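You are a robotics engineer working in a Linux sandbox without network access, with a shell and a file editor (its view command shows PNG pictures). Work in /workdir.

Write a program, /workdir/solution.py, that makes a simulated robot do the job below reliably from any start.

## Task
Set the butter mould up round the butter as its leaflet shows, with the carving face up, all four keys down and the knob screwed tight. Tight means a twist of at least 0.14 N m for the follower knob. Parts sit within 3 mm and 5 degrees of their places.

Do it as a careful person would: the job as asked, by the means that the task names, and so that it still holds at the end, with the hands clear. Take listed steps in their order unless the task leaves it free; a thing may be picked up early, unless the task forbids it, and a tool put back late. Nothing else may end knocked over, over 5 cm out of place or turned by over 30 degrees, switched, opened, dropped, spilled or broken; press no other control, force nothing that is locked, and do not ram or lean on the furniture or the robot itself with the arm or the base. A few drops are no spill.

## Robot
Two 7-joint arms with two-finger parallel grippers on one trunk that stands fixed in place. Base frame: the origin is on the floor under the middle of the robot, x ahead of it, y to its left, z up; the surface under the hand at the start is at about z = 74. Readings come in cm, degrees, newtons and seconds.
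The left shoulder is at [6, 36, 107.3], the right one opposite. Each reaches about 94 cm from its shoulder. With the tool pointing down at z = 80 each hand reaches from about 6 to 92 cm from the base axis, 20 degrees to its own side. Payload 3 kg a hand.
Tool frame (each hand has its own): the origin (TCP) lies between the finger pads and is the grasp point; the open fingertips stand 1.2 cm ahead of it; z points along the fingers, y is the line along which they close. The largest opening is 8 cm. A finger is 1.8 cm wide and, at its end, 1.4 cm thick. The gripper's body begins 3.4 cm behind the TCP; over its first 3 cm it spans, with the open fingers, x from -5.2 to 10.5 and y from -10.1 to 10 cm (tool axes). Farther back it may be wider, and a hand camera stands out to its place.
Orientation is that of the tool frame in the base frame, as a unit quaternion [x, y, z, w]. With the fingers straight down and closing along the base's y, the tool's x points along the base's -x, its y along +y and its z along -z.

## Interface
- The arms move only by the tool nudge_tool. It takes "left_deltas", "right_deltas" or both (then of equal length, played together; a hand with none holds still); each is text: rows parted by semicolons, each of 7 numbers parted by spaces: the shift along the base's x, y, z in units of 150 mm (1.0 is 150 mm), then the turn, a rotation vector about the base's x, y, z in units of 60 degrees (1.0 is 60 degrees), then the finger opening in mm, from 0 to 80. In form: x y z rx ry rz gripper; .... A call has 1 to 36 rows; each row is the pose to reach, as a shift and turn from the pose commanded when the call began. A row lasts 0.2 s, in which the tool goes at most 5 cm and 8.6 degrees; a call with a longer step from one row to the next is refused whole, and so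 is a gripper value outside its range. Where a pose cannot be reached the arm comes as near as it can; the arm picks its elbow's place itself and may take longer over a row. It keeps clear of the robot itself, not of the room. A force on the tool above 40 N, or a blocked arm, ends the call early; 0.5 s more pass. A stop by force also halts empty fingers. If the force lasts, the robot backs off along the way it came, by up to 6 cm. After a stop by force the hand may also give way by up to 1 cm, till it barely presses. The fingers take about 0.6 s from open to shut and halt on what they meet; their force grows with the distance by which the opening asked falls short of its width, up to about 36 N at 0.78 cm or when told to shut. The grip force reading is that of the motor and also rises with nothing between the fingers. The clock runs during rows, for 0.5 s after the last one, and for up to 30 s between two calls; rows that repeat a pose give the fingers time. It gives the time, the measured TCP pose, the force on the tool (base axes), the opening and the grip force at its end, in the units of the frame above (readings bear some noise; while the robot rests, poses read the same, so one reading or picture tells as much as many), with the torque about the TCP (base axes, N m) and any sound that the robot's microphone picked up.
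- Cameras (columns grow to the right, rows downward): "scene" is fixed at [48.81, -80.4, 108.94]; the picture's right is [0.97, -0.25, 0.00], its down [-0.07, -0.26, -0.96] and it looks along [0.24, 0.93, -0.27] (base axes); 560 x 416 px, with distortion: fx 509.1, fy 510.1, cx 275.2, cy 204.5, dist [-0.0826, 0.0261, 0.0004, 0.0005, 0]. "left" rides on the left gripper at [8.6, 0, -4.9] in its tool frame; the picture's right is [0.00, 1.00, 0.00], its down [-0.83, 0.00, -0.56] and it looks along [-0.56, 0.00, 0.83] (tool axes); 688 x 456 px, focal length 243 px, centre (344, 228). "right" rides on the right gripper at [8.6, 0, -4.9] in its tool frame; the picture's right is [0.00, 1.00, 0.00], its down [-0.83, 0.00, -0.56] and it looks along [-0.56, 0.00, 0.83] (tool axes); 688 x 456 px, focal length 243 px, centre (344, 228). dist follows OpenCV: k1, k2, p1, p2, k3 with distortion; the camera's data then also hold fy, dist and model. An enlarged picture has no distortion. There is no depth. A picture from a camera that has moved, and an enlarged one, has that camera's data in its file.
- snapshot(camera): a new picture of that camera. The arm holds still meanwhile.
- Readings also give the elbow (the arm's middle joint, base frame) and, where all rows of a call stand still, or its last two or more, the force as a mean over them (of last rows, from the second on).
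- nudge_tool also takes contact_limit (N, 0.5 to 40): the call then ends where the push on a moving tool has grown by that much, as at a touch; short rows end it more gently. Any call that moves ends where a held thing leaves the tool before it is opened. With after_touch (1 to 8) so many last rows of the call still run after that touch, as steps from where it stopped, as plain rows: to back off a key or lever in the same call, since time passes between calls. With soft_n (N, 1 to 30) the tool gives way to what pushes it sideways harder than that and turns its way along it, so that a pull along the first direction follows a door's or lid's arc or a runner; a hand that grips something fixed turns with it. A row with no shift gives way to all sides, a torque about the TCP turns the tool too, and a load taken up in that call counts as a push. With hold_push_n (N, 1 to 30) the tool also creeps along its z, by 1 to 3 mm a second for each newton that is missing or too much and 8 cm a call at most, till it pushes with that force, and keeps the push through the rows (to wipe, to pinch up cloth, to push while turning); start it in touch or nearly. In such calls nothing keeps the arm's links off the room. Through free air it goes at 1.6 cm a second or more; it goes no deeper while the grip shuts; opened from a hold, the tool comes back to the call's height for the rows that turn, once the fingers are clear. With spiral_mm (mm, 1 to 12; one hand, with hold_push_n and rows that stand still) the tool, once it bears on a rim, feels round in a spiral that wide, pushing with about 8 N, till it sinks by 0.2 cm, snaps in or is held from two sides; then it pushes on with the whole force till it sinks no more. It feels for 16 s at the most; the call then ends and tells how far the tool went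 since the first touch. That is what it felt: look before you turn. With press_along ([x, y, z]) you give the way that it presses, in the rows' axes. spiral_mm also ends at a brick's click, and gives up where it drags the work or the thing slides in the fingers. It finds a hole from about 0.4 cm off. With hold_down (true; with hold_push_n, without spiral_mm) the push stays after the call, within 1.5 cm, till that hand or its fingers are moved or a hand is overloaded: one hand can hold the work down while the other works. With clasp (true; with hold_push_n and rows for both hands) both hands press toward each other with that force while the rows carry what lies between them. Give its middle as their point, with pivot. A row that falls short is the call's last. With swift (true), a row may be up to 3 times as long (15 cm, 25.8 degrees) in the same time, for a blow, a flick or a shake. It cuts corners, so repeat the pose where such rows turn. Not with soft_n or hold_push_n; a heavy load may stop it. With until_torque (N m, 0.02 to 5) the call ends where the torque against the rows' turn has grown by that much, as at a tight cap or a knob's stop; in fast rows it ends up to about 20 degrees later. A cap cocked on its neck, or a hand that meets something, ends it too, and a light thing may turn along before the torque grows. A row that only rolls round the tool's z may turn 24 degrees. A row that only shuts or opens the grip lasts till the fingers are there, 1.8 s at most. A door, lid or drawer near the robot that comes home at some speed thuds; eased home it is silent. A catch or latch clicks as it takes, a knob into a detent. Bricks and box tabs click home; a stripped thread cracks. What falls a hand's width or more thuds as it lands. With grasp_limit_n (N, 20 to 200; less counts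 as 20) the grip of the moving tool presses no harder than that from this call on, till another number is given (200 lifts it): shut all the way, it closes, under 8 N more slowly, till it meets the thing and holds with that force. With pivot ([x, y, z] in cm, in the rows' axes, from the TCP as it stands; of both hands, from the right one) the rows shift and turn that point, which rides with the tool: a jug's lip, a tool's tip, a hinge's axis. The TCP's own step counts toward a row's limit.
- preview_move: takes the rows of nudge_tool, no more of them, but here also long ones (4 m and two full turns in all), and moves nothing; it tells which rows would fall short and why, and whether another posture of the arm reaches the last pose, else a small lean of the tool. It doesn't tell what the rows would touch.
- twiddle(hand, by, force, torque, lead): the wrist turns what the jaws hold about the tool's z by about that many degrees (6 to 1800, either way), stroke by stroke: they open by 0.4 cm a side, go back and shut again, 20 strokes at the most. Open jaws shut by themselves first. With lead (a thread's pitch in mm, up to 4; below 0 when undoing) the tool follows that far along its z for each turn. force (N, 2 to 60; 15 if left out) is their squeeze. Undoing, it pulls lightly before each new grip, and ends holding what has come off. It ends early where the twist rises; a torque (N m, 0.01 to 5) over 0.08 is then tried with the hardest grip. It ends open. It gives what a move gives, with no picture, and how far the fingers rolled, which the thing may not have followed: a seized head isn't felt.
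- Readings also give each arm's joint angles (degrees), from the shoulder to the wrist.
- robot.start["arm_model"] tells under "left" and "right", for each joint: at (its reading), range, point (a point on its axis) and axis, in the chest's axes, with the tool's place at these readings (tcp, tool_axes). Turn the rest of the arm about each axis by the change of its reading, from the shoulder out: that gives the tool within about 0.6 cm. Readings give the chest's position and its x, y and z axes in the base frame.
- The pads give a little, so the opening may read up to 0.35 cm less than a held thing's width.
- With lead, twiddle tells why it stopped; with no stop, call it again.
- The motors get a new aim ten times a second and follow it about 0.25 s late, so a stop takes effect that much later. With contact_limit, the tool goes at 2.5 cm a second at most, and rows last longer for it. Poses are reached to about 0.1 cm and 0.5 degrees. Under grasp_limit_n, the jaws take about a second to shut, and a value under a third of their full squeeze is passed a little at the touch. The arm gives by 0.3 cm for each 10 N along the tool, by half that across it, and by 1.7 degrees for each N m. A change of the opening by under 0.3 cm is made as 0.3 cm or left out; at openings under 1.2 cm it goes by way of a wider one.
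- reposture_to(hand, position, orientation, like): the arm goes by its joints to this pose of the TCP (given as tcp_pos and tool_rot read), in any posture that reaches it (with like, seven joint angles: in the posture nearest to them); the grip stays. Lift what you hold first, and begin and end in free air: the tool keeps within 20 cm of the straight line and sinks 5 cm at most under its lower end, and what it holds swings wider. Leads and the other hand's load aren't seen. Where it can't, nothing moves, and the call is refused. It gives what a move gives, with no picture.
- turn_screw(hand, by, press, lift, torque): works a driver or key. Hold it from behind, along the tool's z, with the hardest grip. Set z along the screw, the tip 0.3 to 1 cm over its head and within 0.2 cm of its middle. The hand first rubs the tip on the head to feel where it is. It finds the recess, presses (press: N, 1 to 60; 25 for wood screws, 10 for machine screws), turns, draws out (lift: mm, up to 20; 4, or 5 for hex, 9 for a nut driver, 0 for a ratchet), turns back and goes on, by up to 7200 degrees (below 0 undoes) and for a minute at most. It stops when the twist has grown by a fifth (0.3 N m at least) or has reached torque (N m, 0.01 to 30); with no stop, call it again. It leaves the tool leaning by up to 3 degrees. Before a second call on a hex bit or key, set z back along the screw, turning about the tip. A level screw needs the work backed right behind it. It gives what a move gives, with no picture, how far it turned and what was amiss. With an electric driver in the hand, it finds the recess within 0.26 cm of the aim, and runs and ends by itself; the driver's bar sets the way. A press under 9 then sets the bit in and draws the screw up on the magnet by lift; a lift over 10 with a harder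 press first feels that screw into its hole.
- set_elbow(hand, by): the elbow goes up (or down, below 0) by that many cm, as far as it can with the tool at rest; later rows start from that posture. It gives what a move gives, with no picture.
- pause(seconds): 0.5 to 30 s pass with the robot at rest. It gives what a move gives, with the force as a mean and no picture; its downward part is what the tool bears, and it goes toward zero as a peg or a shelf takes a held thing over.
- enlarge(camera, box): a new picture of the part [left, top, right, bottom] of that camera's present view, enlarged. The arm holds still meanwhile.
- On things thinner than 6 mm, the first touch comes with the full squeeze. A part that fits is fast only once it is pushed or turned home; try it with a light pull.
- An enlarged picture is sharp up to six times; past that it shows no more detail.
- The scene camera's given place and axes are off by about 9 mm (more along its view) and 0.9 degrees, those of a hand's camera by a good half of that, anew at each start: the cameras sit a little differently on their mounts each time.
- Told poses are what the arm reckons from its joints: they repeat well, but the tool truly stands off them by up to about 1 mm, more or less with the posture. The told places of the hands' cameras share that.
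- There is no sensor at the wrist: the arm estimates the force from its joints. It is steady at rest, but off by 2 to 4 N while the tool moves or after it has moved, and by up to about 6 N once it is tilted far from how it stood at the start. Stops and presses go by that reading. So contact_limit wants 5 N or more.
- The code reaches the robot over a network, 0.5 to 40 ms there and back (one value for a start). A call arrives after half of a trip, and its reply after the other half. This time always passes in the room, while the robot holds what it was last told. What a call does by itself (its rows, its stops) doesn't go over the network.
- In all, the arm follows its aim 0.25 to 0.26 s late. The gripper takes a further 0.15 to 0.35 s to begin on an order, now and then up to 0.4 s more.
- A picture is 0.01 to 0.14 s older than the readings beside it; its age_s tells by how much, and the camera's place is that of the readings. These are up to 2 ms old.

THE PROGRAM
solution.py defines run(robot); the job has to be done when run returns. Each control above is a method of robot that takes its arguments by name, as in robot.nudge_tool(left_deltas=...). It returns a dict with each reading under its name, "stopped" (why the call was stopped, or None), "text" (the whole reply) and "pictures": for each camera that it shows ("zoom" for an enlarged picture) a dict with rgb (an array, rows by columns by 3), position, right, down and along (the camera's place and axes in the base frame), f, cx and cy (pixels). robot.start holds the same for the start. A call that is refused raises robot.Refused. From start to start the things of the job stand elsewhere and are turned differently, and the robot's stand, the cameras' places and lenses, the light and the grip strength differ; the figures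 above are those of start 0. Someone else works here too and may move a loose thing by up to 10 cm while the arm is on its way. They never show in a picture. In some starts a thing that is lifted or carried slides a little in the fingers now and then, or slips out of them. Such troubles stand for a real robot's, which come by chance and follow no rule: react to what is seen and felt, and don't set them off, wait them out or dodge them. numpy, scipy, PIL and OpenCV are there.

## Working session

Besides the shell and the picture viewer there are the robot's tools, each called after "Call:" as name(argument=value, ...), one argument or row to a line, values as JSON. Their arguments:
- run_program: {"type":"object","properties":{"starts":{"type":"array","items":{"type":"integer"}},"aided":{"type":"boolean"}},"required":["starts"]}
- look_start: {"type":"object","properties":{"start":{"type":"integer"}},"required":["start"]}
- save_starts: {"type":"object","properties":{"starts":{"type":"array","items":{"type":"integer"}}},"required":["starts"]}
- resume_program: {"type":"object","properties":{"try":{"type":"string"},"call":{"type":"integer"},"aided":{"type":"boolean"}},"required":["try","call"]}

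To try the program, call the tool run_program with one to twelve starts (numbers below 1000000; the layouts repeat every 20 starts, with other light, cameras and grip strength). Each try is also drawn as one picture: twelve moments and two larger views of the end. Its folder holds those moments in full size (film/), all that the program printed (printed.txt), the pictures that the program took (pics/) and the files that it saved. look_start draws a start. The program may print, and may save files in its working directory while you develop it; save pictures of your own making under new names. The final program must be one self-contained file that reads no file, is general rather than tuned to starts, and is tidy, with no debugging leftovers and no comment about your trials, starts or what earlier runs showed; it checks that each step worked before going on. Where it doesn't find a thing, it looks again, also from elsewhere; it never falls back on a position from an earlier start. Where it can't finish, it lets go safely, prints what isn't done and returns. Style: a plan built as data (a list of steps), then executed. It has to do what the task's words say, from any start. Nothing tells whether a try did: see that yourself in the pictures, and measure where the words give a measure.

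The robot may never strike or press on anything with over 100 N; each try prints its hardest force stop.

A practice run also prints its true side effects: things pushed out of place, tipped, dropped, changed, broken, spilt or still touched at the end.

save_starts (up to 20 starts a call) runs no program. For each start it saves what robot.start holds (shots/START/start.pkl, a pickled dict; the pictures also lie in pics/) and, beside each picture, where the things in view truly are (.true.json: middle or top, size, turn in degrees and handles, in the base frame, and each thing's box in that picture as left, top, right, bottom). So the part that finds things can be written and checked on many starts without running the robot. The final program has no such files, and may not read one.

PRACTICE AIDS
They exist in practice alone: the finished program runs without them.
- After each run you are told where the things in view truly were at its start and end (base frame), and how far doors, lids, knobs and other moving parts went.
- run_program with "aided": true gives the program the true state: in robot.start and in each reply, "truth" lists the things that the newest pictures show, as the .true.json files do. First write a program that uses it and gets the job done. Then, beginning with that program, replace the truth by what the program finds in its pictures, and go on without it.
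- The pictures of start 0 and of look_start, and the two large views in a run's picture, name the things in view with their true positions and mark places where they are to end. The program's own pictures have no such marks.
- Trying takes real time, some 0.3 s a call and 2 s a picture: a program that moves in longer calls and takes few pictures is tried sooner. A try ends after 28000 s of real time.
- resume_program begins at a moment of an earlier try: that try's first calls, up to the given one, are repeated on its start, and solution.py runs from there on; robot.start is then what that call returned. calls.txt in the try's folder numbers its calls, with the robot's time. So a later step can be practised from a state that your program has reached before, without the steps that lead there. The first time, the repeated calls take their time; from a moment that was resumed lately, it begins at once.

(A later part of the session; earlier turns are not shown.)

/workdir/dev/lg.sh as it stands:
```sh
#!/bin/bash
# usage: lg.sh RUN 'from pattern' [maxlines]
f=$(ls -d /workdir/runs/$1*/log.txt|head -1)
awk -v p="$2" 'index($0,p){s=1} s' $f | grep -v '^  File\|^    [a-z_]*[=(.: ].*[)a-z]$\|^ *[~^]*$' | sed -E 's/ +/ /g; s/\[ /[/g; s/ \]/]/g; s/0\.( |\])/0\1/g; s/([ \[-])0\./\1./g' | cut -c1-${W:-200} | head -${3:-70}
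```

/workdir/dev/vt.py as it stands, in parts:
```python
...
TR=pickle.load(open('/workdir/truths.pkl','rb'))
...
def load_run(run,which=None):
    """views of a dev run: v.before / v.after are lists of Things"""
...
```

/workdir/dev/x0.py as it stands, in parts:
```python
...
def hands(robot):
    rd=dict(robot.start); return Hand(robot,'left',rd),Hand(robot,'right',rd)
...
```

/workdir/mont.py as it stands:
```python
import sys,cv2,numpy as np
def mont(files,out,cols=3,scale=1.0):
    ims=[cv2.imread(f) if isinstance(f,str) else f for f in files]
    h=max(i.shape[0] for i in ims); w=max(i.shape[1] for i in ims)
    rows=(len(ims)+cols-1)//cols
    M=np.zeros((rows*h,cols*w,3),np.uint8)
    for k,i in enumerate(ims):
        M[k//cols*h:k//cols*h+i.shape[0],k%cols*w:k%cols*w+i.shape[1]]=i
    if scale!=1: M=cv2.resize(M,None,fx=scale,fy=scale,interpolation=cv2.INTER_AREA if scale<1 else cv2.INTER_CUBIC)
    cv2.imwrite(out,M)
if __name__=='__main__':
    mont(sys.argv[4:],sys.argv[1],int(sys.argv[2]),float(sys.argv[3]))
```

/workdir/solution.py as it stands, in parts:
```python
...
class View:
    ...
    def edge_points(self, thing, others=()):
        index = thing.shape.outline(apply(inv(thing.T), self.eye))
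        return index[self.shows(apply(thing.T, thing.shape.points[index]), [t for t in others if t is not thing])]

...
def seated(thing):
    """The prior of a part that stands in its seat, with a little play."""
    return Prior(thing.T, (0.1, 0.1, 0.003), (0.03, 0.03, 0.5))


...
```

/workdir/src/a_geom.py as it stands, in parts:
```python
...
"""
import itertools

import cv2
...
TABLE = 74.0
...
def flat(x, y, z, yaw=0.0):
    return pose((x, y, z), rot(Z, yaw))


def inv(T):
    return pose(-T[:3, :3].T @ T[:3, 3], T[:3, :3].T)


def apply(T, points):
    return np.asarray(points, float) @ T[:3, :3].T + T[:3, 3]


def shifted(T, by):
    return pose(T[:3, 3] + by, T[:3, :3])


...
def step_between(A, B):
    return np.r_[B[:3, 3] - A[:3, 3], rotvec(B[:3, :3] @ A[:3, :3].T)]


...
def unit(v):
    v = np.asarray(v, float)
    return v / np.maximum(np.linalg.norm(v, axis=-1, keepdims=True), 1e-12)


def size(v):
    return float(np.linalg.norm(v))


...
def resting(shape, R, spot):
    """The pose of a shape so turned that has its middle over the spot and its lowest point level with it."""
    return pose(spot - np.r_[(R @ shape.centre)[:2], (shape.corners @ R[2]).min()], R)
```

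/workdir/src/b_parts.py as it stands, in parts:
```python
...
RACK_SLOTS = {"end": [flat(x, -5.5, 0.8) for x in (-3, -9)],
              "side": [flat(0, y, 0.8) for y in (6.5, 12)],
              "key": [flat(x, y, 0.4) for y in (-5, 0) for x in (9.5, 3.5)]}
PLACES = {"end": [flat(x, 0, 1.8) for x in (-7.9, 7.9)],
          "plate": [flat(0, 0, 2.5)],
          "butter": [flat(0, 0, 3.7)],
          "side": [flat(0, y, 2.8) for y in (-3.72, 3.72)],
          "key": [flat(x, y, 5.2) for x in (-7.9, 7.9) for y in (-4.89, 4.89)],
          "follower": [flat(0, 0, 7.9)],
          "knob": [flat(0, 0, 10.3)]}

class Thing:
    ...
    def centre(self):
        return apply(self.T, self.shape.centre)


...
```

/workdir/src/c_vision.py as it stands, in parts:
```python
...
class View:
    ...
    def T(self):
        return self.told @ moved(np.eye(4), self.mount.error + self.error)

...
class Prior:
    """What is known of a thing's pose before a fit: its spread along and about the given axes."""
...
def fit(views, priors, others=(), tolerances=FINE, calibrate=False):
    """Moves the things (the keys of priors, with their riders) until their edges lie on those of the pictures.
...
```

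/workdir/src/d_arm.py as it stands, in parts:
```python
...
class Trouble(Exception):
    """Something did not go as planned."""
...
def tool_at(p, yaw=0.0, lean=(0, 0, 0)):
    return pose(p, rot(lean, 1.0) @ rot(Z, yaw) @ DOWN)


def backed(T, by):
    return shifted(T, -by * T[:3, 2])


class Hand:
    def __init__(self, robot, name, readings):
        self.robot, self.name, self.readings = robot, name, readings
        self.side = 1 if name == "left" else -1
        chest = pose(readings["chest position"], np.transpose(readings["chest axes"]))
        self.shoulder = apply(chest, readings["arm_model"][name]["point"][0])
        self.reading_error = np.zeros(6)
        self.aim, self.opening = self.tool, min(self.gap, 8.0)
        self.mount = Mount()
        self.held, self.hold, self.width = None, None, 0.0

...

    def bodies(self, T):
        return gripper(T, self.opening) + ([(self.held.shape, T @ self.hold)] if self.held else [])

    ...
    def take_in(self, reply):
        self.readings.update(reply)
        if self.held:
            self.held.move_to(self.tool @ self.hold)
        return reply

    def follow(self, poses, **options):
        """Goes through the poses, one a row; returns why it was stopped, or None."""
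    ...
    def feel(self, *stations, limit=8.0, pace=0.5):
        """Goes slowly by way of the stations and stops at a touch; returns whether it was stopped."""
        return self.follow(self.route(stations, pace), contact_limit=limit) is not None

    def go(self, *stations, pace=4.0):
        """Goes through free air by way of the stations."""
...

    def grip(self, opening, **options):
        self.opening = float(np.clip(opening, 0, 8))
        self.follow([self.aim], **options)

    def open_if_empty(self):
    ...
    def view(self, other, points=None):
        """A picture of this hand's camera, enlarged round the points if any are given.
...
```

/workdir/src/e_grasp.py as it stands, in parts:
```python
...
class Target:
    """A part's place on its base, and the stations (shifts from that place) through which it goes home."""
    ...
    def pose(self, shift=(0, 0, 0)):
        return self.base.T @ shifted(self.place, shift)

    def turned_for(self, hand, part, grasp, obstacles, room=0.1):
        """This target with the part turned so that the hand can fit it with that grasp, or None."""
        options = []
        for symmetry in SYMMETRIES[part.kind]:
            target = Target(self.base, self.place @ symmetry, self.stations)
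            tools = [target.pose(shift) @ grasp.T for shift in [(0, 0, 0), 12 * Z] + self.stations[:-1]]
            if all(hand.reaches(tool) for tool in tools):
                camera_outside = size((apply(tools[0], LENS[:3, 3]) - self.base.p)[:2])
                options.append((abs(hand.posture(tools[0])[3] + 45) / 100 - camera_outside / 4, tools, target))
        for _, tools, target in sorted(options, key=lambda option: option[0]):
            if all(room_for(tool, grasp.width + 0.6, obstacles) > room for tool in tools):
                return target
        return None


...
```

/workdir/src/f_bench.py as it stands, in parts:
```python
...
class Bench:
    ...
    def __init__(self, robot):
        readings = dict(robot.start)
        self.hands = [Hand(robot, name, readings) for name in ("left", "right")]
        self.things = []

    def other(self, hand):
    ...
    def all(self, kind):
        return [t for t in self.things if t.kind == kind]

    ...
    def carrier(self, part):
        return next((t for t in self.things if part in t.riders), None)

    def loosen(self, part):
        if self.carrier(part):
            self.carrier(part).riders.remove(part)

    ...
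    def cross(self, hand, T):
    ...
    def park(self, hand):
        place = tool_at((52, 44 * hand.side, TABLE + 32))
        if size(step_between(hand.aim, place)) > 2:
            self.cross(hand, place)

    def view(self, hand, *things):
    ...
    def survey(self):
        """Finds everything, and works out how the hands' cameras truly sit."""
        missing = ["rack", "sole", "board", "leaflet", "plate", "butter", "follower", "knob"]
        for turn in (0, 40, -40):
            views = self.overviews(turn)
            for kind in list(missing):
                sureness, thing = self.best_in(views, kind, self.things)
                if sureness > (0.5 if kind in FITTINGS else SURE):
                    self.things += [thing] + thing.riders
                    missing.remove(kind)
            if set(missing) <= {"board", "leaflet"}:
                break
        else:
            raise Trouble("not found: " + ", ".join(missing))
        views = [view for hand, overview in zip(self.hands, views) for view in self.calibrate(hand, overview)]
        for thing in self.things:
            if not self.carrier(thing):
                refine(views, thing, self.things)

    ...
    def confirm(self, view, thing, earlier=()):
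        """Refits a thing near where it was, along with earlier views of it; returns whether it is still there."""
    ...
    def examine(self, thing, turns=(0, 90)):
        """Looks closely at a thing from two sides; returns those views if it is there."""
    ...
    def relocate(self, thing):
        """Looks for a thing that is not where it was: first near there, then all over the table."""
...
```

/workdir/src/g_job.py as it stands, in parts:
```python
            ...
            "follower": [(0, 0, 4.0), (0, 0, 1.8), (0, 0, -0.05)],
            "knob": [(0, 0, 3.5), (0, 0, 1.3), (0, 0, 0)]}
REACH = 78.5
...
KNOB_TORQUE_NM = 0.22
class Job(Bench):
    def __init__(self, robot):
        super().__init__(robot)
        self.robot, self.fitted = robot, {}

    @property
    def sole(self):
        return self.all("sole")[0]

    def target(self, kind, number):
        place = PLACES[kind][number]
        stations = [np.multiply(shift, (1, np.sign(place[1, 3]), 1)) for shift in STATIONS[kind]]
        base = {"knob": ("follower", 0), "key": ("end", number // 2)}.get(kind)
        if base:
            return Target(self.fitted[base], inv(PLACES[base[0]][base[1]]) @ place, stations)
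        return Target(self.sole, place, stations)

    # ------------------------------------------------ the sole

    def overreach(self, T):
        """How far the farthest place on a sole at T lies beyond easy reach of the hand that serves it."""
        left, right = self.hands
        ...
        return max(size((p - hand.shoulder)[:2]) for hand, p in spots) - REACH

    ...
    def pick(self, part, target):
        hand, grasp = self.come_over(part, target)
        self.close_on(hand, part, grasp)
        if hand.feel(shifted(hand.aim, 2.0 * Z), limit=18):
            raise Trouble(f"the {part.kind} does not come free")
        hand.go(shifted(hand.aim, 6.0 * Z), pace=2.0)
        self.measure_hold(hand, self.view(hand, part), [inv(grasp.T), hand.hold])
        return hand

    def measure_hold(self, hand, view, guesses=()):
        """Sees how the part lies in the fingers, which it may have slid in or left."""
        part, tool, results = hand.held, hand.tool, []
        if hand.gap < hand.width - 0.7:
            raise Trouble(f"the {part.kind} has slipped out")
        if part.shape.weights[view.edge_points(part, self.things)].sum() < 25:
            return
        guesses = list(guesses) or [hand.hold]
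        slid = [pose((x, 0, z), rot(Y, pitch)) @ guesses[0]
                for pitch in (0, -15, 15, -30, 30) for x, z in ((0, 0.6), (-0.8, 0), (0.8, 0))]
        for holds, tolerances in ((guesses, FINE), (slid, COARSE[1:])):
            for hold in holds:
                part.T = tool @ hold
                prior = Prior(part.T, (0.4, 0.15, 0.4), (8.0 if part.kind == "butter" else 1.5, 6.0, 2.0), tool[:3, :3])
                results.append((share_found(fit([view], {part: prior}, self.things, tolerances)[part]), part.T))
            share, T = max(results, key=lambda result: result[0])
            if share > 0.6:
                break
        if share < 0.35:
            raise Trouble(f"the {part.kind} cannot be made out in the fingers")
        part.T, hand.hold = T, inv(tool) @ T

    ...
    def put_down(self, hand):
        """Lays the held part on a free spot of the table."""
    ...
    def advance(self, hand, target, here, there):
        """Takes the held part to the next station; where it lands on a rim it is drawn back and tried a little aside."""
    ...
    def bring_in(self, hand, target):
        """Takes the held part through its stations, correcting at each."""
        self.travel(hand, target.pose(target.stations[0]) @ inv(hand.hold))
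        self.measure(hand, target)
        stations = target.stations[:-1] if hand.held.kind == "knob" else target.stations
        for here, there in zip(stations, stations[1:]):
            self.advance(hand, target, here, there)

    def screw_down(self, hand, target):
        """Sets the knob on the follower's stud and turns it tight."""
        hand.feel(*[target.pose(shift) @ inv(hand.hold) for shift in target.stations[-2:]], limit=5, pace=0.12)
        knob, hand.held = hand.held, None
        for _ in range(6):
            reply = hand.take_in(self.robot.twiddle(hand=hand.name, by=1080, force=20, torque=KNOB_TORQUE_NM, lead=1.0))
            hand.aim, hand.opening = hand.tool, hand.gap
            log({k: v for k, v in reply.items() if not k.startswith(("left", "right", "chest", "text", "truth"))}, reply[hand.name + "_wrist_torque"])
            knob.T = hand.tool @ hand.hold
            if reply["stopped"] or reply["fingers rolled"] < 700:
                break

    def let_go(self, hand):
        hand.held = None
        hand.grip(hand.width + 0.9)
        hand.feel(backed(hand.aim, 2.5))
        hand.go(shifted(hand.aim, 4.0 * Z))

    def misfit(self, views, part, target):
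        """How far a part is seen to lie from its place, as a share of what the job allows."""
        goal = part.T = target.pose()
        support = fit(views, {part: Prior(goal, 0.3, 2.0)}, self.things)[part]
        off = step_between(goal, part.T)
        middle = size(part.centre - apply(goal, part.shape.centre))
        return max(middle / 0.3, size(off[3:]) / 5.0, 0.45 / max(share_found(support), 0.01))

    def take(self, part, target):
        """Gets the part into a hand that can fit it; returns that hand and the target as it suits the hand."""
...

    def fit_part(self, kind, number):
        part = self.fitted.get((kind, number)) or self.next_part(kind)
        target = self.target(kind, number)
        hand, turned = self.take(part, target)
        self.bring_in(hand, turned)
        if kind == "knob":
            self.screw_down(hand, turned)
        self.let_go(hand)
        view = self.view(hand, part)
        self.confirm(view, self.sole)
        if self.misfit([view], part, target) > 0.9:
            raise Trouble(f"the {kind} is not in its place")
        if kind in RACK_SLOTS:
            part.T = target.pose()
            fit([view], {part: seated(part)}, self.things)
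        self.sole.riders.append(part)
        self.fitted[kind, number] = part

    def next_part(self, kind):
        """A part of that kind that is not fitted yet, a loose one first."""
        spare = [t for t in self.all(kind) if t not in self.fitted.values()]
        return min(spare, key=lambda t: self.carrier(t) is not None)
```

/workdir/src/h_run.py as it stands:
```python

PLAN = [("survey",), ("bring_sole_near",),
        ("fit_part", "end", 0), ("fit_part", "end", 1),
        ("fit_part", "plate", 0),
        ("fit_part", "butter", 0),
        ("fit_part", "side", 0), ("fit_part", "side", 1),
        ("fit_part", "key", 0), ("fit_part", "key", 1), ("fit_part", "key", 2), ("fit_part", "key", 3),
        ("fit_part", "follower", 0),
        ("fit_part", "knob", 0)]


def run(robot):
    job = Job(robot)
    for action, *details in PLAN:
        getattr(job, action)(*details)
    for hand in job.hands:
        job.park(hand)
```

View /workdir/v/show.png

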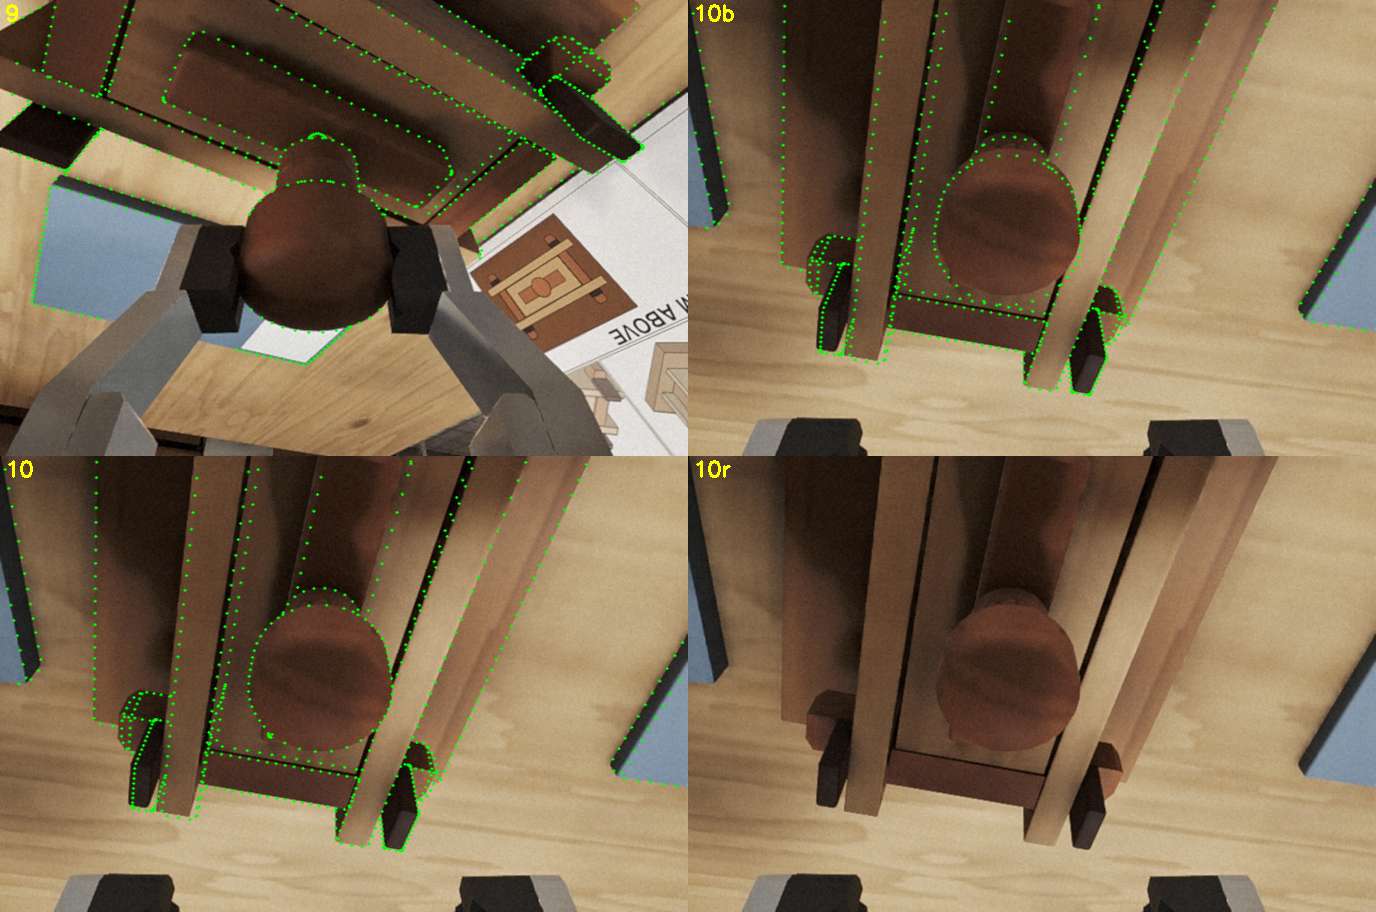

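```bash
cd /workdir; export OMP_NUM_THREADS=1 OPENBLAS_NUM_THREADS=1; cat > /tmp/t.py <<'E'
exec(open('/workdir/dev/vt.py').read())
vs=load_run('017',[8,9,10])
for n in (9,10):
    v=vs[n]; th=v.before
    print('view',n,'f',v.f,'eye',v.eye,'mount',v.mount.error)
    sole=[t for t in th if t.kind=='sole'][0]
    for t in th:
        if t.kind in('leaflet','butter','plate'): continue
        T0=t.T
        s=fit([v],{t:Prior(T0,(0.3,0.3,0.02),(0.2,0.2,2))},th,(0.4,0.3,0.15,0.08,0.05))[t]
        st=step_between(T0,t.T)
        if s[1]>5: print(t.kind,apply(inv(sole.T),T0[:3,3]),st[:3]@sole.T[:3,:3],st[3:],s.round())
        t.T=T0
print([t for t in TR[13] if 'follower' in t['name']])
E
python3 /tmp/t.py
```

```text
view 9 f 377.1 eye [59.456 14.509 94.022] mount [ 0.195  0.353  0.485  0.458 -0.275  0.01 ]
end [-7.946  0.13   1.801] [-0.001 -0.076  0.002] [ 0.022 -0.009 -0.058] [59. 73.]
end [7.882 0.069 1.801] [ 0.009 -0.018  0.   ] [-0.     0.    -0.306] [27. 29.]
side [ 0.008 -3.681  2.8  ] [ 0.024 -0.054 -0.003] [-0.053  0.026 -0.263] [55. 63.]
side [0.006 3.782 2.8  ] [ 0.005  0.016 -0.004] [ 0.019 -0.003 -0.208] [44. 49.]
key [-7.962 -4.836  5.2  ] [-0.012 -0.029 -0.001] [-0.028  0.004  0.053] [44. 52.]
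key [7.899 4.86  5.201] [ 0.008 -0.013 -0.001] [-0.003 -0.005  0.067] [21. 21.]
board [-4.282 28.279 -0.095] [-0.026  0.005  0.002] [-0.008 -0.063 -0.06 ] [76. 79.]
follower [-0.049  0.159  7.856] [ 0.04   0.013 -0.   ] [ 0.017  0.05  -0.081] [62. 98.]
knob [-0.008  0.112 11.492] [-0.002  0.008 -0.002] [-0.008 -0.009  0.06 ] [39. 47.]
view 10 f 574.4 eye [ 70.901   8.753 100.068] mount [ 0.195  0.353  0.485  0.458 -0.275  0.01 ]
rack [ -1.815 -26.896  -0.021] [-0.024 -0.053  0.   ] [-0.005 -0.     0.014] [22. 22.]
end [7.882 0.069 1.801] [-0.052 -0.146  0.005] [-0.026 -0.024 -0.257] [ 83. 101.]
side [ 0.008 -3.681  2.8  ] [-0.14  -0.168 -0.003] [-0.007 -0.008 -0.49 ] [63. 92.]
side [0.006 3.782 2.8  ] [-0.044  0.007 -0.003] [ 0.021 -0.015 -0.26 ] [61. 67.]
key [ 7.891 -4.847  5.2  ] [-0.093 -0.17  -0.001] [ 0.001  0.006 -0.55 ] [36. 51.]
key [7.899 4.86  5.201] [-0.041 -0.017 -0.001] [-0.007  0.     0.339] [29. 30.]
sole [ 0.074 -0.011  0.001] [-0.074  0.011 -0.001] [-0.003  0.012 -0.352] [45. 52.]
board [-4.252 28.309 -0.104] [ 0.005  0.004 -0.   ] [-0.007 -0.009 -0.442] [22. 26.]
follower [-0.022  0.183  7.856] [ 0.113 -0.233  0.007] [-0.01  -0.02  -0.577] [55. 60.]
knob [-0.061 -0.073 10.982] [-0.143 -0.025 -0.002] [-0.003  0.026 -0.035] [29. 52.]
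[{'name': 'mould follower', 'centre': [52.7, -17.6, 76.8], 'size': [13.7, 5.8, 3.3], 'yaw': -41.0, 'tilt': 0, 'foot_top_z': [75.2, 78.5], 'box': [236, 300, 325, 335]}, {'name': 'follower knob', 'centre': [44.8, 22.4, 75.7], 'size': [3.6, 3.6, 4.4], 'yaw': -156.0, 'tilt': 75, 'foot_top_z': [72.8, 78.5], 'box': [135, 223, 152, 245]}]
```

```bash
cd /workdir; python3 - <<'E'
import pickle
TR=pickle.load(open('truths.pkl','rb'))
for s in range(20):
    d={t['name']:t for t in TR[s]}
    f=lambda n:'%s %s y%d t%d'%(n.split()[-1][:4],d[n]['centre'],d[n]['yaw'],d[n]['tilt']) if n in d else '-'
    print(s,*[f(n) for n in('mould sole','carved print plate','butter block','mould follower','follower knob')],sep=' | ')
E
```

```text
0 | sole [74.6, -0.9, 75.4] y-90 t0 | plat [71.3, -25.4, 75.8] y-89 t0 | bloc [79.2, -21.8, 77.4] y-93 t0 | foll [56.5, -28.2, 76.8] y-39 t10 | knob [60.2, 16.2, 77.6] y74 t95
1 | sole [65.7, -5.8, 75.4] y96 t0 | plat [71.0, -31.0, 75.8] y-90 t0 | bloc [88.3, -29.5, 76.7] y-90 t14 | foll [56.7, -34.7, 76.8] y110 t0 | knob [51.4, 16.8, 75.8] y152 t95
2 | sole [74.1, -0.3, 75.4] y-100 t0 | plat [69.1, -35.7, 75.8] y-27 t0 | bloc [87.9, -25.2, 76.8] y91 t16 | foll [52.5, -29.9, 76.4] y-11 t6 | knob [59.7, 19.0, 77.6] y-74 t95
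3 | sole [64.2, -6.3, 75.4] y147 t0 | plat [66.0, -32.1, 75.8] y-91 t0 | bloc [78.3, -40.2, 77.4] y-90 t0 | foll [47.5, -34.8, 76.4] y168 t6 | knob [44.9, 16.3, 75.7] y127 t75
4 | sole [69.1, -0.3, 75.4] y-86 t0 | plat [67.7, -22.3, 75.8] y93 t0 | bloc [78.1, -30.5, 77.4] y77 t0 | foll [54.5, -31.3, 76.8] y-122 t0 | knob [49.5, 34.3, 75.7] y-153 t77
5 | sole [72.1, -8.1, 75.4] y-88 t0 | plat [73.4, -36.3, 75.8] y-81 t0 | bloc [83.2, -34.7, 77.4] y-81 t0 | foll [54.1, -31.1, 76.4] y34 t6 | knob [52.0, 16.8, 75.7] y-127 t75
6 | sole [70.0, 4.6, 75.4] y-85 t0 | plat [65.7, -20.9, 75.8] y-93 t0 | bloc [82.7, -27.4, 76.7] y88 t14 | foll [47.9, -19.3, 76.4] y-60 t8 | knob [46.6, 30.7, 75.7] y-29 t77
7 | sole [79.4, -5.7, 75.4] y-13 t0 | plat [75.0, -33.8, 75.8] y-83 t0 | bloc [86.8, -34.4, 77.4] y119 t0 | foll [58.8, -30.3, 76.5] y41 t7 | knob [62.9, 17.1, 77.6] y86 t95
8 | sole [67.6, -1.6, 75.4] y-87 t0 | plat [67.7, -35.9, 75.8] y80 t0 | bloc [78.8, -28.6, 77.4] y94 t0 | foll [52.2, -30.2, 76.8] y-115 t12 | knob [45.8, 24.6, 75.6] y-160 t76
9 | sole [76.8, -2.7, 75.4] y-91 t0 | plat [76.9, -34.5, 75.8] y-102 t0 | bloc [87.7, -20.0, 77.4] y-8 t0 | foll [59.1, -24.9, 76.5] y54 t8 | knob [64.7, 25.3, 77.6] y-79 t95
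10 | sole [76.6, 10.1, 75.4] y-99 t0 | plat [67.7, -21.7, 75.8] y98 t0 | bloc [85.8, -17.8, 77.4] y-179 t0 | foll [54.5, -13.5, 76.4] y-60 t8 | knob [60.1, 32.3, 77.6] y-148 t95
11 | sole [75.0, -15.6, 75.4] y-2 t0 | plat [76.0, -36.0, 75.8] y-90 t0 | bloc [88.5, -35.9, 77.4] y45 t0 | foll [57.6, -41.0, 76.4] y55 t7 | knob [58.4, 10.4, 75.7] y152 t77
12 | sole [72.9, 0.5, 75.4] y8 t0 | plat [75.7, -31.5, 75.8] y113 t0 | bloc [87.7, -33.0, 77.4] y-74 t0 | foll [59.1, -23.0, 76.4] y-103 t11 | knob [54.2, 23.1, 75.7] y-40 t75
13 | sole [63.1, 7.3, 75.4] y-3 t0 | plat [67.3, -26.5, 75.8] y92 t0 | bloc [81.4, -23.0, 77.2] y160 t9 | foll [52.7, -17.6, 76.8] y-41 t0 | knob [44.8, 22.4, 75.7] y-156 t75
14 | sole [77.1, -4.4, 75.4] y-88 t0 | plat [78.3, -30.5, 75.8] y-84 t0 | bloc [90.4, -32.4, 77.4] y-41 t0 | foll [65.2, -26.1, 76.8] y-10 t0 | knob [59.1, 20.8, 76.2] y-134 t180
15 | sole [72.1, -2.3, 75.4] y-4 t0 | plat [66.2, -26.8, 75.8] y-93 t0 | bloc [82.1, -37.4, 76.8] y37 t18 | foll [50.9, -26.4, 76.7] y-115 t12 | knob [47.0, 25.5, 75.7] y79 t75
16 | sole [72.2, -6.3, 75.4] y-82 t0 | plat [69.4, -28.2, 75.8] y82 t0 | bloc [84.0, -40.4, 77.3] y-92 t10 | foll [55.0, -33.5, 76.6] y71 t12 | knob [61.3, 15.5, 78.0] y-92 t0
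17 | sole [67.5, -9.6, 75.4] y-95 t0 | plat [64.2, -45.9, 75.7] y118 t8 | bloc [66.2, -29.6, 77.4] y-156 t0 | foll [51.0, -32.8, 76.8] y-113 t13 | knob [53.8, 16.3, 77.6] y-89 t95
18 | sole [67.7, 0.5, 75.4] y-169 t0 | plat [66.9, -25.2, 75.8] y-91 t0 | bloc [75.7, -32.8, 77.4] y97 t0 | foll [48.3, -23.5, 76.4] y-166 t6 | knob [55.1, 24.1, 77.6] y-173 t95
19 | sole [66.1, 1.1, 75.4] y176 t0 | plat [68.7, -27.5, 75.8] y80 t0 | bloc [76.9, -21.0, 77.4] y87 t0 | foll [54.8, -19.5, 76.8] y-94 t0 | knob [47.5, 22.7, 75.7] y131 t75
```

```bash
cd /workdir; python3 - <<'E'
import re
def sub(path,old,new,n=1):
    s=open(path).read(); assert s.count(old)>=1,(path,old); open(path,'w').write(s.replace(old,new) if n==0 else s.replace(old,new,n))
sub('src/b_parts.py','"knob": [flat(0, 0, 10.3)]','"knob": [flat(0, 0, 10.5)]')
g='src/g_job.py'
sub(g,'"knob": [(0, 0, 3.5), (0, 0, 1.3), (0, 0, 0)]}','"knob": [(0, 0, 3.3), (0, 0, 1.4), (0, 0, 0.2)]}')
sub(g,'''        self.robot, self.fitted = robot, {}
''','''        self.robot, self.fitted, self.done = robot, {}, set()
''')
sub(g,'''        if hand.feel(shifted(hand.aim, 2.0 * Z), limit=18):
            raise Trouble(f"the {part.kind} does not come free")
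''','''        drawn_out = shifted(hand.aim, target.way_out(part))
        if hand.feel(drawn_out, shifted(drawn_out, 2.0 * Z), limit=18):
            raise Trouble(f"the {part.kind} does not come free")
''')
sub(g,'''        if hand.gap < hand.width - 0.7:
            raise''','''        if hand.has_lost_hold:
            raise''')
sub(g,'''        for here, there in zip(stations, stations[1:]):
            self.advance(hand, target, here, there)
''','''        for here, there in zip(stations, stations[1:]):
            try:
                self.advance(hand, target, here, there)
            except Trouble:
                if not hand.has_lost_hold:
                    hand.feel(target.pose(here) @ inv(hand.hold), limit=15)
                raise
''')
s=open(g).read()
a=s.index('    def screw_down'); b=s.index('    def misfit')
s=s[:a]+'''    def screw_down(self, hand, target):
        """Sets the knob on the follower's stud and turns it until the twist has risen to that of a tight knob."""
        hand.feel(*[target.pose(shift) @ inv(hand.hold) for shift in target.stations[-2:]], limit=5, pace=0.12)
        hand.held = None
        for _ in range(5):
            reply = self.robot.twiddle(hand=hand.name, by=1080, force=20, torque=KNOB_TORQUE_NM, lead=1.0)
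            stopped = hand.take_in(reply)["stopped"]
            hand.aim, hand.opening = hand.tool, hand.gap
            if stopped and "torque asked for" in stopped:
                return
        raise Trouble("the knob does not come tight")

    def let_go(self, hand):
        hand.held = None
        hand.grip(max(hand.opening, hand.gap + 1.1) if hand.opening < hand.gap + 0.1 else hand.opening)
        hand.feel(backed(hand.aim, 2.5))
        hand.go(shifted(hand.aim, 4.0 * Z))

'''+s[b:]
s=s.replace('''        hand.grip(max(hand.opening, hand.gap + 1.1) if hand.opening < hand.gap + 0.1 else hand.opening)
''','''        hand.grip(max(hand.opening, hand.width + 0.9))
''')
a=s.index('    def fit_part')
s=s[:a]+'''    def fit_part(self, kind, number):
        for hand in self.hands:
            if hand.held and hand.held.kind != kind:
                self.put_down(hand)
        part, target = self.next_part(kind), self.target(kind, number)
        hand, turned = self.take(part, target)
        self.bring_in(hand, turned)
        if kind == "knob":
            self.screw_down(hand, turned)
        self.let_go(hand)
        views = [self.view(hand, part)]
        self.confirm(views[0], self.sole)
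        if self.misfit(views, part, target) > 0.9:
            views = self.look_over()
            if self.misfit(views, part, target) > 0.9:
                raise Trouble(f"the {kind} is not in its place")
        if kind in RACK_SLOTS:
            part.T = target.pose()
            fit(views, {part: seated(part)}, self.things)
        self.sole.riders.append(part)
        self.fitted[kind, number] = part

    def next_part(self, kind):
        """A part of that kind that is not fitted yet, a loose one first."""
        spare = [t for t in self.all(kind) if t not in self.fitted.values()]
        return min(spare, key=lambda t: self.carrier(t) is not None)

    # ------------------------------------------------ checking and recovering

    def look_over(self):
        return self.examine(self.sole) or self.relocate(self.sole)

    def inspect(self):
        """Looks the mould over; a part that is plainly off its place has to be fitted again."""
        views = self.look_over()
        for (kind, number), part in list(self.fitted.items()):
            before = part.T
            in_sight = sum(part.shape.weights[view.edge_points(part, self.things)].sum() for view in views) > 50
            if in_sight and self.misfit(views, part, Target(self.sole, PLACES[kind][number], [])) > 1.2:
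                del self.fitted[kind, number]
                self.done.discard(("fit_part", kind, number))
                self.loosen(part)
            else:
                part.T = before

    def withdraw(self, hand):
        """Brings a hand out of whatever it was at and up to its parking place."""
        if hand.held and hand.has_lost_hold:
            lost, hand.held = hand.held, None
            lost.T = resting(lost.shape, lost.T[:3, :3], np.r_[lost.centre[:2], TABLE])
        hand.aim = hand.tool
        if not hand.held and not hand.is_parked:
            hand.grip(max(hand.opening, min(hand.gap + 1.1, 8.0)) if hand.opening < hand.gap else hand.opening)
            hand.feel(backed(hand.aim, 3.0), limit=15)
        try:
            self.park(hand)
        except Trouble:
            hand.feel(shifted(hand.aim, 6.0 * Z), limit=15)
            hand.unwind()

    def recover(self):
        for hand in sorted(self.hands, key=lambda hand: hand.held is not None):
            self.withdraw(hand)
        if ("survey",) in self.done:
            self.inspect()
            if self.overreach(self.sole.T) > 0.5 and ("plate", 0) not in self.fitted:
                self.done.discard(("bring_sole_near",))

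    def stand_clear(self):
        """Lays down whatever is still held, and parks both hands."""
        for hand in self.hands:
            with contextlib.suppress(Trouble, self.robot.Refused):
                self.withdraw(hand)
        for hand in self.hands:
            with contextlib.suppress(Trouble, self.robot.Refused):
                if hand.held:
                    self.put_down(hand)
                    self.park(hand)
'''
open(g,'w').write(s)
sub('src/a_geom.py','import itertools\n','import collections\nimport contextlib\nimport itertools\n')
sub('src/e_grasp.py','''    def turned_for(''','''    def way_out(self, part):
        """The shift that draws a part back along the last stretch of its way home; none if it is not on that stretch."""
        here = apply(inv(self.base.T), part.p) - self.place[:3, 3]
        outward = unit(self.stations[-2] - self.stations[-1])
        left = (self.stations[-2] - here) @ outward
        on_it = left > 0 and size(np.cross(here, outward)) < 0.6 and here @ outward > -0.6
        return self.base.T[:3, :3] @ outward * left * on_it

    def turned_for(''')
sub('src/d_arm.py','''    def bodies(self, T):''','''    @property
    def has_lost_hold(self):
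        return self.gap < max(self.width - 0.7, self.width / 2) or self.readings[self.name + "_grip_force"] < 1.0

    @property
    def is_parked(self):
        return size(step_between(self.aim, self.parking)) < 2

    def bodies(self, T):''')
sub('src/d_arm.py','''        self.reading_error = np.zeros(6)
''','''        self.parking = tool_at((52, 44 * self.side, TABLE + 32))
        self.reading_error = np.zeros(6)
''')
sub('src/d_arm.py','''    def grip(self, opening, **options):
        self.opening = float(np.clip(opening, 0, 8))
        self.follow([self.aim], **options)
''','''    def unwind(self):
        """Goes to the parking place by the joints, in a posture like that of the start."""
        self.take_in(self.robot.reposture_to(hand=self.name, position=self.parking[:3, 3].tolist(),
                                             orientation=Rotation.from_matrix(self.parking[:3, :3]).as_quat().tolist(),
                                             like=self.robot.start[self.name + "_joint angles"]))
        self.aim = self.tool

    def grip(self, opening):
        self.opening = float(np.clip(opening, 0, 8))
        self.follow([self.aim])
''')
sub('src/f_bench.py','''        place = tool_at((52, 44 * hand.side, TABLE + 32))
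        if size(step_between(hand.aim, place)) > 2:
            self.cross(hand, place)
''','''        if not hand.is_parked:
            self.cross(hand, hand.parking)
''')
sub('src/f_bench.py','''        missing = ["rack",''','''        self.things = []
        missing = ["rack",''')
open('src/h_run.py','w').write('''

PLAN = [("survey",), ("bring_sole_near",),
        ("fit_part", "end", 0), ("fit_part", "end", 1),
        ("fit_part", "plate", 0),
        ("fit_part", "butter", 0),
        ("fit_part", "side", 0), ("fit_part", "side", 1),
        ("fit_part", "key", 0), ("fit_part", "key", 1), ("fit_part", "key", 2), ("fit_part", "key", 3),
        ("fit_part", "follower", 0),
        ("fit_part", "knob", 0),
        ("inspect",)]
ATTEMPTS = 5


def words_for(step):
    return " ".join(str(word) for word in step).replace("_", " ")


def run(robot):
    """Always does the first step of the plan that is not done, so that a step that came undone is taken up again."""
    job, attempts, troubled = Job(robot), collections.Counter(), False
    while (left := [step for step in PLAN if step not in job.done]) and attempts[left[0]] < ATTEMPTS:
        step = left[0]
        try:
            if troubled:
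                job.recover()
                troubled = False
            else:
                attempts[step] += 1
                getattr(job, step[0])(*step[1:])
                job.done.add(step)
        except (Trouble, robot.Refused) as trouble:
            print(f"{words_for(step)}: {trouble}")
            attempts[step] += troubled
            troubled = True
    job.stand_clear()
    print("Not done: " + "; ".join(map(words_for, left)) if left else "The mould is set up.")
''')
E
sed -i 's/^for n in(.*/for n in("fit_part","survey","bring_sole_near","relocate","pass_on","put_down","screw_down","recover","inspect","stand_clear"):/' dev/hooks.py
dev/mk.sh a-h dev/hooks.py; grep -n "done.add\|done.discard" solution.py
```

```text
1720 solution.py
1561:                self.done.discard(("fit_part", kind, number))
1587:                self.done.discard(("bring_sole_near",))
1629:                job.done.add(step)
```

Call:
run_program(
  starts=[21,22,27],
  aided=true,
)

```text
start 21: the program ran to its end; ended at 341 s after 165 calls; force stops 0; side effects: none; picture: runs/018_start21/film.png
truly, at the start (base frame, cm): mould sole middle [65.7, -5.8, 75.4], turned 96.0 degrees; mould end middle [64.9, 32.1, 78.5], turned -87.0 degrees; mould side middle [77.3, 23.6, 78.0], turned -87.0 degrees; mould end middle [65.2, 26.1, 78.5], turned -87.0 degrees; mould side middle [82.8, 23.9, 78.0], turned -87.0 degrees; mould key middle [71.0, 19.8, 77.2], turned -87.0 degrees; mould key middle [71.2, 13.8, 77.2], turned -87.0 degrees; mould key middle [66.0, 19.6, 77.2], turned -87.0 degrees; mould key middle [66.2, 13.6, 77.2], turned -87.0 degrees; carved print plate middle [71.0, -31.0, 75.8], turned -90.0 degrees; butter block middle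 [88.3, -29.5, 76.7], turned -90.0 degrees; mould follower middle [56.7, -34.7, 76.8], turned 110.0 degrees; follower knob middle [51.4, 16.8, 75.8], turned 152.0 degrees; mould rack middle [70.8, 23.3, 74.9], turned -87.0 degrees; mould parts board middle [71.0, -31.0, 74.6], turned -90.0 degrees; striped shirt middle [72.2, 49.6, 77.0], its own corners (two of the hem, then the upper outer ends) [[73.3, 46.4, 74.9], [74.0, 49.0, 74.1], [80.8, 55.4, 74.1], [62.2, 46.9, 74.2]], the middle of its top edge [70.5, 53.9, 74.2], 21% lying open
truly, at the end (base frame, cm): mould sole middle [60.2, -5.4, 75.4], turned 96.0 degrees; mould end middle [59.4, 2.5, 79.5], turned 96.0 degrees; mould side middle [77.3, 23.6, 78.0], turned -87.0 degrees; mould end middle [61.1, -13.2, 79.5], turned -84.0 degrees; mould side middle [82.8, 23.9, 78.0], turned -87.0 degrees; mould key middle [71.0, 19.8, 77.2], turned -87.0 degrees; mould key middle [71.2, 13.8, 77.2], turned -87.0 degrees; mould key middle [66.0, 19.6, 77.2], turned -87.0 degrees; mould key middle [66.2, 13.6, 77.2], turned -87.0 degrees; carved print plate middle [60.2, -5.4, 77.1], turned -84.0 degrees; butter block middle [89.2, -29.5, 76.1], turned -90.0 degrees; mould follower middle [56.7, -34.7, 76.8], turned 110.0 degrees; follower knob middle [51.4, 16.8, 75.8], turned 152.0 degrees; striped shirt middle [72.2, 49.6, 77.0], its own corners (two of the hem, then the upper outer ends) [[73.3, 46.4, 74.9], [74.0, 49.0, 74.1], [80.8, 55.4, 74.1], [62.2, 46.9, 74.2]], the middle of its top edge [70.5, 53.9, 74.2], 21% lying open; mould parts board middle [71.0, -31.0, 74.6], turned -90.0 degrees; mould rack middle [70.8, 23.3, 74.9], turned -87.0 degrees
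fit part butter 0: the butter does not come free
fit part butter 0: the butter lies where no hand can take it
fit part butter 0: the butter lies where no hand can take it
fit part butter 0: the butter lies where no hand can take it
fit part butter 0: the butter lies where no hand can take it
Not done: fit part butter 0; fit part side 0; fit part side 1; fit part key 0; fit part key 1; fit part key 2; fit part key 3; fit part follower 0; fit part knob 0; inspect

start 22: the program ran to its end; ended at 380 s after 183 calls; force stops 0; side effects: none; picture: runs/018_start22/film.png
truly, at the start (base frame, cm): mould sole middle [74.1, -0.3, 75.4], turned -100.0 degrees; mould end middle [66.6, 37.2, 78.5], turned -92.0 degrees; mould side middle [78.3, 27.8, 78.0], turned -92.0 degrees; mould end middle [66.4, 31.2, 78.5], turned -92.0 degrees; mould side middle [83.8, 27.6, 78.0], turned -92.0 degrees; mould key middle [71.7, 24.5, 77.2], turned -92.0 degrees; mould key middle [71.5, 18.5, 77.2], turned -92.0 degrees; mould key middle [66.7, 24.7, 77.2], turned -92.0 degrees; mould key middle [66.5, 18.7, 77.2], turned -92.0 degrees; carved print plate middle [69.1, -35.7, 75.8], turned -27.0 degrees; butter block middle [87.9, -25.2, 76.8], turned 91.0 degrees; mould follower middle [52.5, -29.9, 76.4], turned -11.0 degrees; follower knob middle [59.7, 19.0, 77.6], turned -74.0 degrees; mould parts board middle [71.4, -27.5, 74.6], turned -89.0 degrees; mould rack middle [71.8, 28.0, 74.9], turned -92.0 degrees; striped shirt middle [72.2, 54.6, 77.0], its own corners (two of the hem, then the upper outer ends) [[73.3, 51.4, 74.9], [74.0, 54.0, 74.1], [80.8, 60.4, 74.1], [62.2, 51.9, 74.2]], the middle of its top edge [70.5, 58.9, 74.2], 21%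 lying open
truly, at the end (base frame, cm): mould sole middle [64.9, -0.7, 75.4], turned -100.0 degrees; mould end middle [66.3, 7.0, 79.5], turned 80.0 degrees; mould side middle [78.3, 27.8, 78.0], turned -92.0 degrees; mould end middle [63.6, -8.5, 79.5], turned 80.0 degrees; mould side middle [83.8, 27.6, 78.0], turned -92.0 degrees; mould key middle [71.7, 24.5, 77.2], turned -92.0 degrees; mould key middle [71.5, 18.5, 77.2], turned -92.0 degrees; mould key middle [66.7, 24.7, 77.2], turned -92.0 degrees; mould key middle [66.5, 18.7, 77.2], turned -92.0 degrees; carved print plate middle [64.9, -0.7, 77.1], turned -100.0 degrees; butter block middle [89.6, -26.4, 76.1], turned 90.0 degrees; mould follower middle [52.4, -29.9, 76.4], turned -11.0 degrees; follower knob middle [60.0, 19.1, 77.6], turned -12.0 degrees; striped shirt middle [72.2, 54.6, 77.0], its own corners (two of the hem, then the upper outer ends) [[73.3, 51.4, 74.9], [74.0, 54.0, 74.1], [80.8, 60.4, 74.1], [62.2, 51.9, 74.2]], the middle of its top edge [70.5, 58.9, 74.2], 21% lying open; mould rack middle [71.8, 28.0, 74.9], turned -92.0 degrees; mould parts board middle [71.1, -27.5, 74.6], turned -89.0 degrees
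fit part butter 0: the fingers met something at the butter
fit part butter 0: the right hand stopped in row 3 (right hand): the held thing left the tool; the commanded pose is now the measured one
fit part butter 0: the butter lies where no hand can take it
fit part butter 0: the butter lies where no hand can take it
fit part butter 0: the butter lies where no hand can take it
Not done: fit part butter 0; fit part side 0; fit part side 1; fit part key 0; fit part key 1; fit part key 2; fit part key 3; fit part follower 0; fit part knob 0; inspect

start 27: the program ran to its end; ended at 725 s after 333 calls; force stops 0; side effects: none; picture: runs/018_start27/film.png
truly, at the start (base frame, cm): mould sole middle [79.4, -5.7, 75.4], turned -13.0 degrees; mould end middle [70.2, 30.7, 78.5], turned -89.0 degrees; mould side middle [82.2, 21.8, 78.0], turned -89.0 degrees; mould end middle [70.2, 24.7, 78.5], turned -89.0 degrees; mould side middle [87.7, 21.8, 78.0], turned -89.0 degrees; mould key middle [75.8, 18.2, 77.2], turned -89.0 degrees; mould key middle [75.8, 12.2, 77.2], turned -89.0 degrees; mould key middle [70.8, 18.2, 77.2], turned -89.0 degrees; mould key middle [70.8, 12.2, 77.2], turned -89.0 degrees; carved print plate middle [75.0, -33.8, 75.8], turned -83.0 degrees; butter block middle [86.8, -34.4, 77.4], turned 119.0 degrees; mould follower middle [58.8, -30.3, 76.5], turned 41.0 degrees; follower knob middle [62.9, 17.1, 77.6], turned 86.0 degrees; mould rack middle [75.7, 21.7, 74.9], turned -89.0 degrees; mould parts board middle [75.9, -31.1, 74.6], turned -89.0 degrees
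truly, at the end (base frame, cm): mould sole middle [60.5, -5.2, 75.4], turned -12.0 degrees; mould end middle [52.7, -3.6, 79.5], turned -12.0 degrees; mould side middle [61.1, -1.5, 80.0], turned -12.0 degrees; mould end middle [68.1, -6.9, 79.5], turned -12.0 degrees; mould side middle [59.5, -9.0, 80.0], turned -12.0 degrees; mould key middle [51.6, -8.5, 82.0], turned -12.0 degrees; mould key middle [53.7, 1.2, 82.0], turned -12.0 degrees; mould key middle [67.1, -11.7, 82.0], turned -12.0 degrees; mould key middle [69.1, -2.1, 82.0], turned -12.0 degrees; carved print plate middle [60.5, -5.3, 77.1], turned 168.0 degrees; butter block middle [60.3, -5.1, 79.8], turned -12.0 degrees; mould follower middle [60.3, -5.3, 83.5], turned -10.0 degrees; follower knob middle [60.3, -5.3, 86.7], turned -13.0 degrees; striped shirt middle [77.2, 49.6, 77.0], its own corners (two of the hem, then the upper outer ends) [[78.3, 46.4, 74.9], [79.0, 49.0, 74.1], [85.8, 55.4, 74.1], [67.2, 46.8, 74.2]], the middle of its top edge [75.5, 53.9, 74.2], 21% lying open; mould parts board middle [75.9, -31.1, 74.6], turned -89.0 degrees
The mould is set up.
```

```bash
cd /workdir; ls runs | tail -3; W=190 dev/lg.sh 018_start21 'fit_part butter' 22; echo; W=190 dev/lg.sh 018_start22 'fit_part butter' 34
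```

```text
018_start21
018_start22
018_start27
 > fit_part butter 0 call 102 t 199.5
 examine [v36,v37] butter@[88.41 -29.46 76.7]/90/t14 but 164/171 true[-.11 -.04 0] 
 choose_pick butter@[88.41 -29.46 76.7]/90/t14 [right,G(p[0 0 3.55] z[0 0 -1.] y[0 1. 0] w5.4 r27 o8.0)] J[70.62 1.42 45.77 -84.7] 
 confirm v38 True butter@[88.41 -29.47 76.7]/90/t14 step[.01 -0 -0 .01 -.17 -.02] but 245/257 true[-.11 -.03 0] 
 confirm v39 True butter@[88.4 -29.47 76.7]/90/t14 step[-0 0 .01 .06 .09 .01] but 243/257 true[-.1 -.03 -0] 
 grip right 6.41 gap 6.38 N .0 
 grip right 6.11 gap 6.09 N .4 
 grip right 5.81 gap 5.80 N .1 
 grip right 5.51 gap 5.54 N 2.1 
 grip right 5.86 gap 5.86 N .1 
 grip right 5.29 gap 5.42 N 4.7 
 * right [88.75 -29.51 80.16] F [-1.5, -1.0, -2.6] gap 5.25 .0 ['stopped in row 6 (right hand): the held thing left the tool']
 !! fit_part the butter does not come free
 > recover call 118 t 223.1
 grip right 5.29 gap 5.25 N .0 
 > inspect call 121 t 229.4
 examine [v40,v41] sole@[60.26 -5.3 75.42]/96/t0 sol 318/375 end 319/421 end 322/392 pla 438/480 true[-.06 -.1 -.02] 
 misfit [v40,v41] .59 [.03 .03 .02 .34 .09 -.15] end 312/407 true[-.07 -.06 -.03] 
 misfit [v40,v41] .54 [.04 -.03 -.01 -.32 .04 -.04] end 324/392 true[-.02 -.04 -.02] 
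 misfit [v40,v41] .49 [-.03 0 -.02 -.03 -.06 .11] pla 423/462 true[-.03 -.1 .05] 
 > fit_part butter 0 call 125 t 236.2
 examine [v42,v43] butter@[89.21 -29.44 76.13]/91/t0 but 157/173 true[-.01 -.06 -.03] 

 > fit_part butter 0 call 99 t 203.0
 examine [v34,v35] butter@[87.94 -25.13 76.73]/92/t17 but 156/172 true[-.04 -.07 .07] 
 choose_pick butter@[87.94 -25.13 76.73]/92/t17 [right,G(p[-.09 0 3.09] z[.17 0 -.98] y[0 1. 0] w5.4 r27 o8.0)] J[71.15 10.71 50.31 -87.95] 
 confirm v36 True butter@[87.98 -25.14 76.74]/92/t17 step[.03 -.01 .01 -.14 .13 -.08] but 217/257 true[-.08 -.06 .06] 
 confirm v37 True butter@[87.94 -25.15 76.74]/92/t17 step[-.02 -.01 0 .13 -.18 .02] but 235/257 true[-.04 -.05 .06] 
 * right [88.18 -25.31 78.55] F [-.8, 3.5, 1.7] gap 7.99 .1 ['stopped in row 10 (right hand): touch']
 !! fit_part the fingers met something at the butter
 > recover call 108 t 218.0
 grip right 8.00 gap 7.99 N .1 
 > inspect call 111 t 224.7
 examine [v38,v39] sole@[64.89 -.69 75.34]/80/t0 sol 319/385 end 301/411 end 337/405 pla 447/477 true[.01 -.01 .06] (4s)
 misfit [v38,v39] .61 [.02 .02 .06 .3 .24 .36] end 307/416 true[.07 -.03 -0] 
 misfit [v38,v39] .54 [-.02 -.03 .04 .12 .1 -.26] end 335/405 true[.04 -.04 .01] 
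 misfit [v38,v39] .48 [-.01 .02 .06 -.17 .05 -.12] pla 448/477 true[.02 -.03 .04] 
 > fit_part butter 0 call 115 t 232.5
 examine [v40,v41] butter@[87.89 -25.17 76.7]/91/t17 but 158/172 true[.01 -.03 .1] 
 choose_pick butter@[87.89 -25.17 76.7]/91/t17 [right,G(p[-.09 0 3.09] z[.17 0 -.98] y[0 1. 0] w5.4 r27 o8.0)] J[71.06 10.56 49.72 -87.65] 
 confirm v42 True butter@[87.95 -25.17 76.71]/92/t16 step[.06 .01 .01 .16 -.09 .11] but 234/257 true[-.05 -.03 .09] 
 confirm v43 True butter@[87.92 -25.18 76.69]/92/t16 step[-.02 -.01 -.02 -.09 -.07 -.04] but 236/257 true[-.02 -.02 .11] 
 grip right 6.41 gap 6.27 N 2.9 
 grip right 6.76 gap 6.78 N .0 
 * right [88.25 -25.34 77.74] F [1.4, 1.1, 2.1] gap 6.2 3.8 ['stopped in row 1 (right hand): the held thing left the tool']
 grip right 6.25 gap 6.20 N 3.8 
 grip right 6.60 gap 6.60 N .0 
 * right [88.27 -25.36 77.81] F [3.0, -.9, 2.0] gap 6.16 3.5 ['stopped in row 1 (right hand): the held thing left the tool']
 grip right 6.16 gap 6.16 N 3.5 
 grip right 6.51 gap 6.53 N .1 
 * right [88.25 -25.39 77.81] F [.9, -1.5, 1.2] gap 6.07 .0 ['stopped in row 1 (right hand): the held thing left the tool']
 grip right 6.05 gap 6.07 N .0 
 grip right 5.75 gap 5.79 N .0 
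 grip right 5.45 gap 5.32 N 3.3 
 grip right 5.80 gap 5.83 N .0 
 * right [88.23 -25.39 77.88] F [1.0, -1.8, .8] gap 5.28 3.5 ['stopped in row 1 (right hand): the held thing left the tool']
 grip right 5.31 gap 5.28 N 3.5 
```

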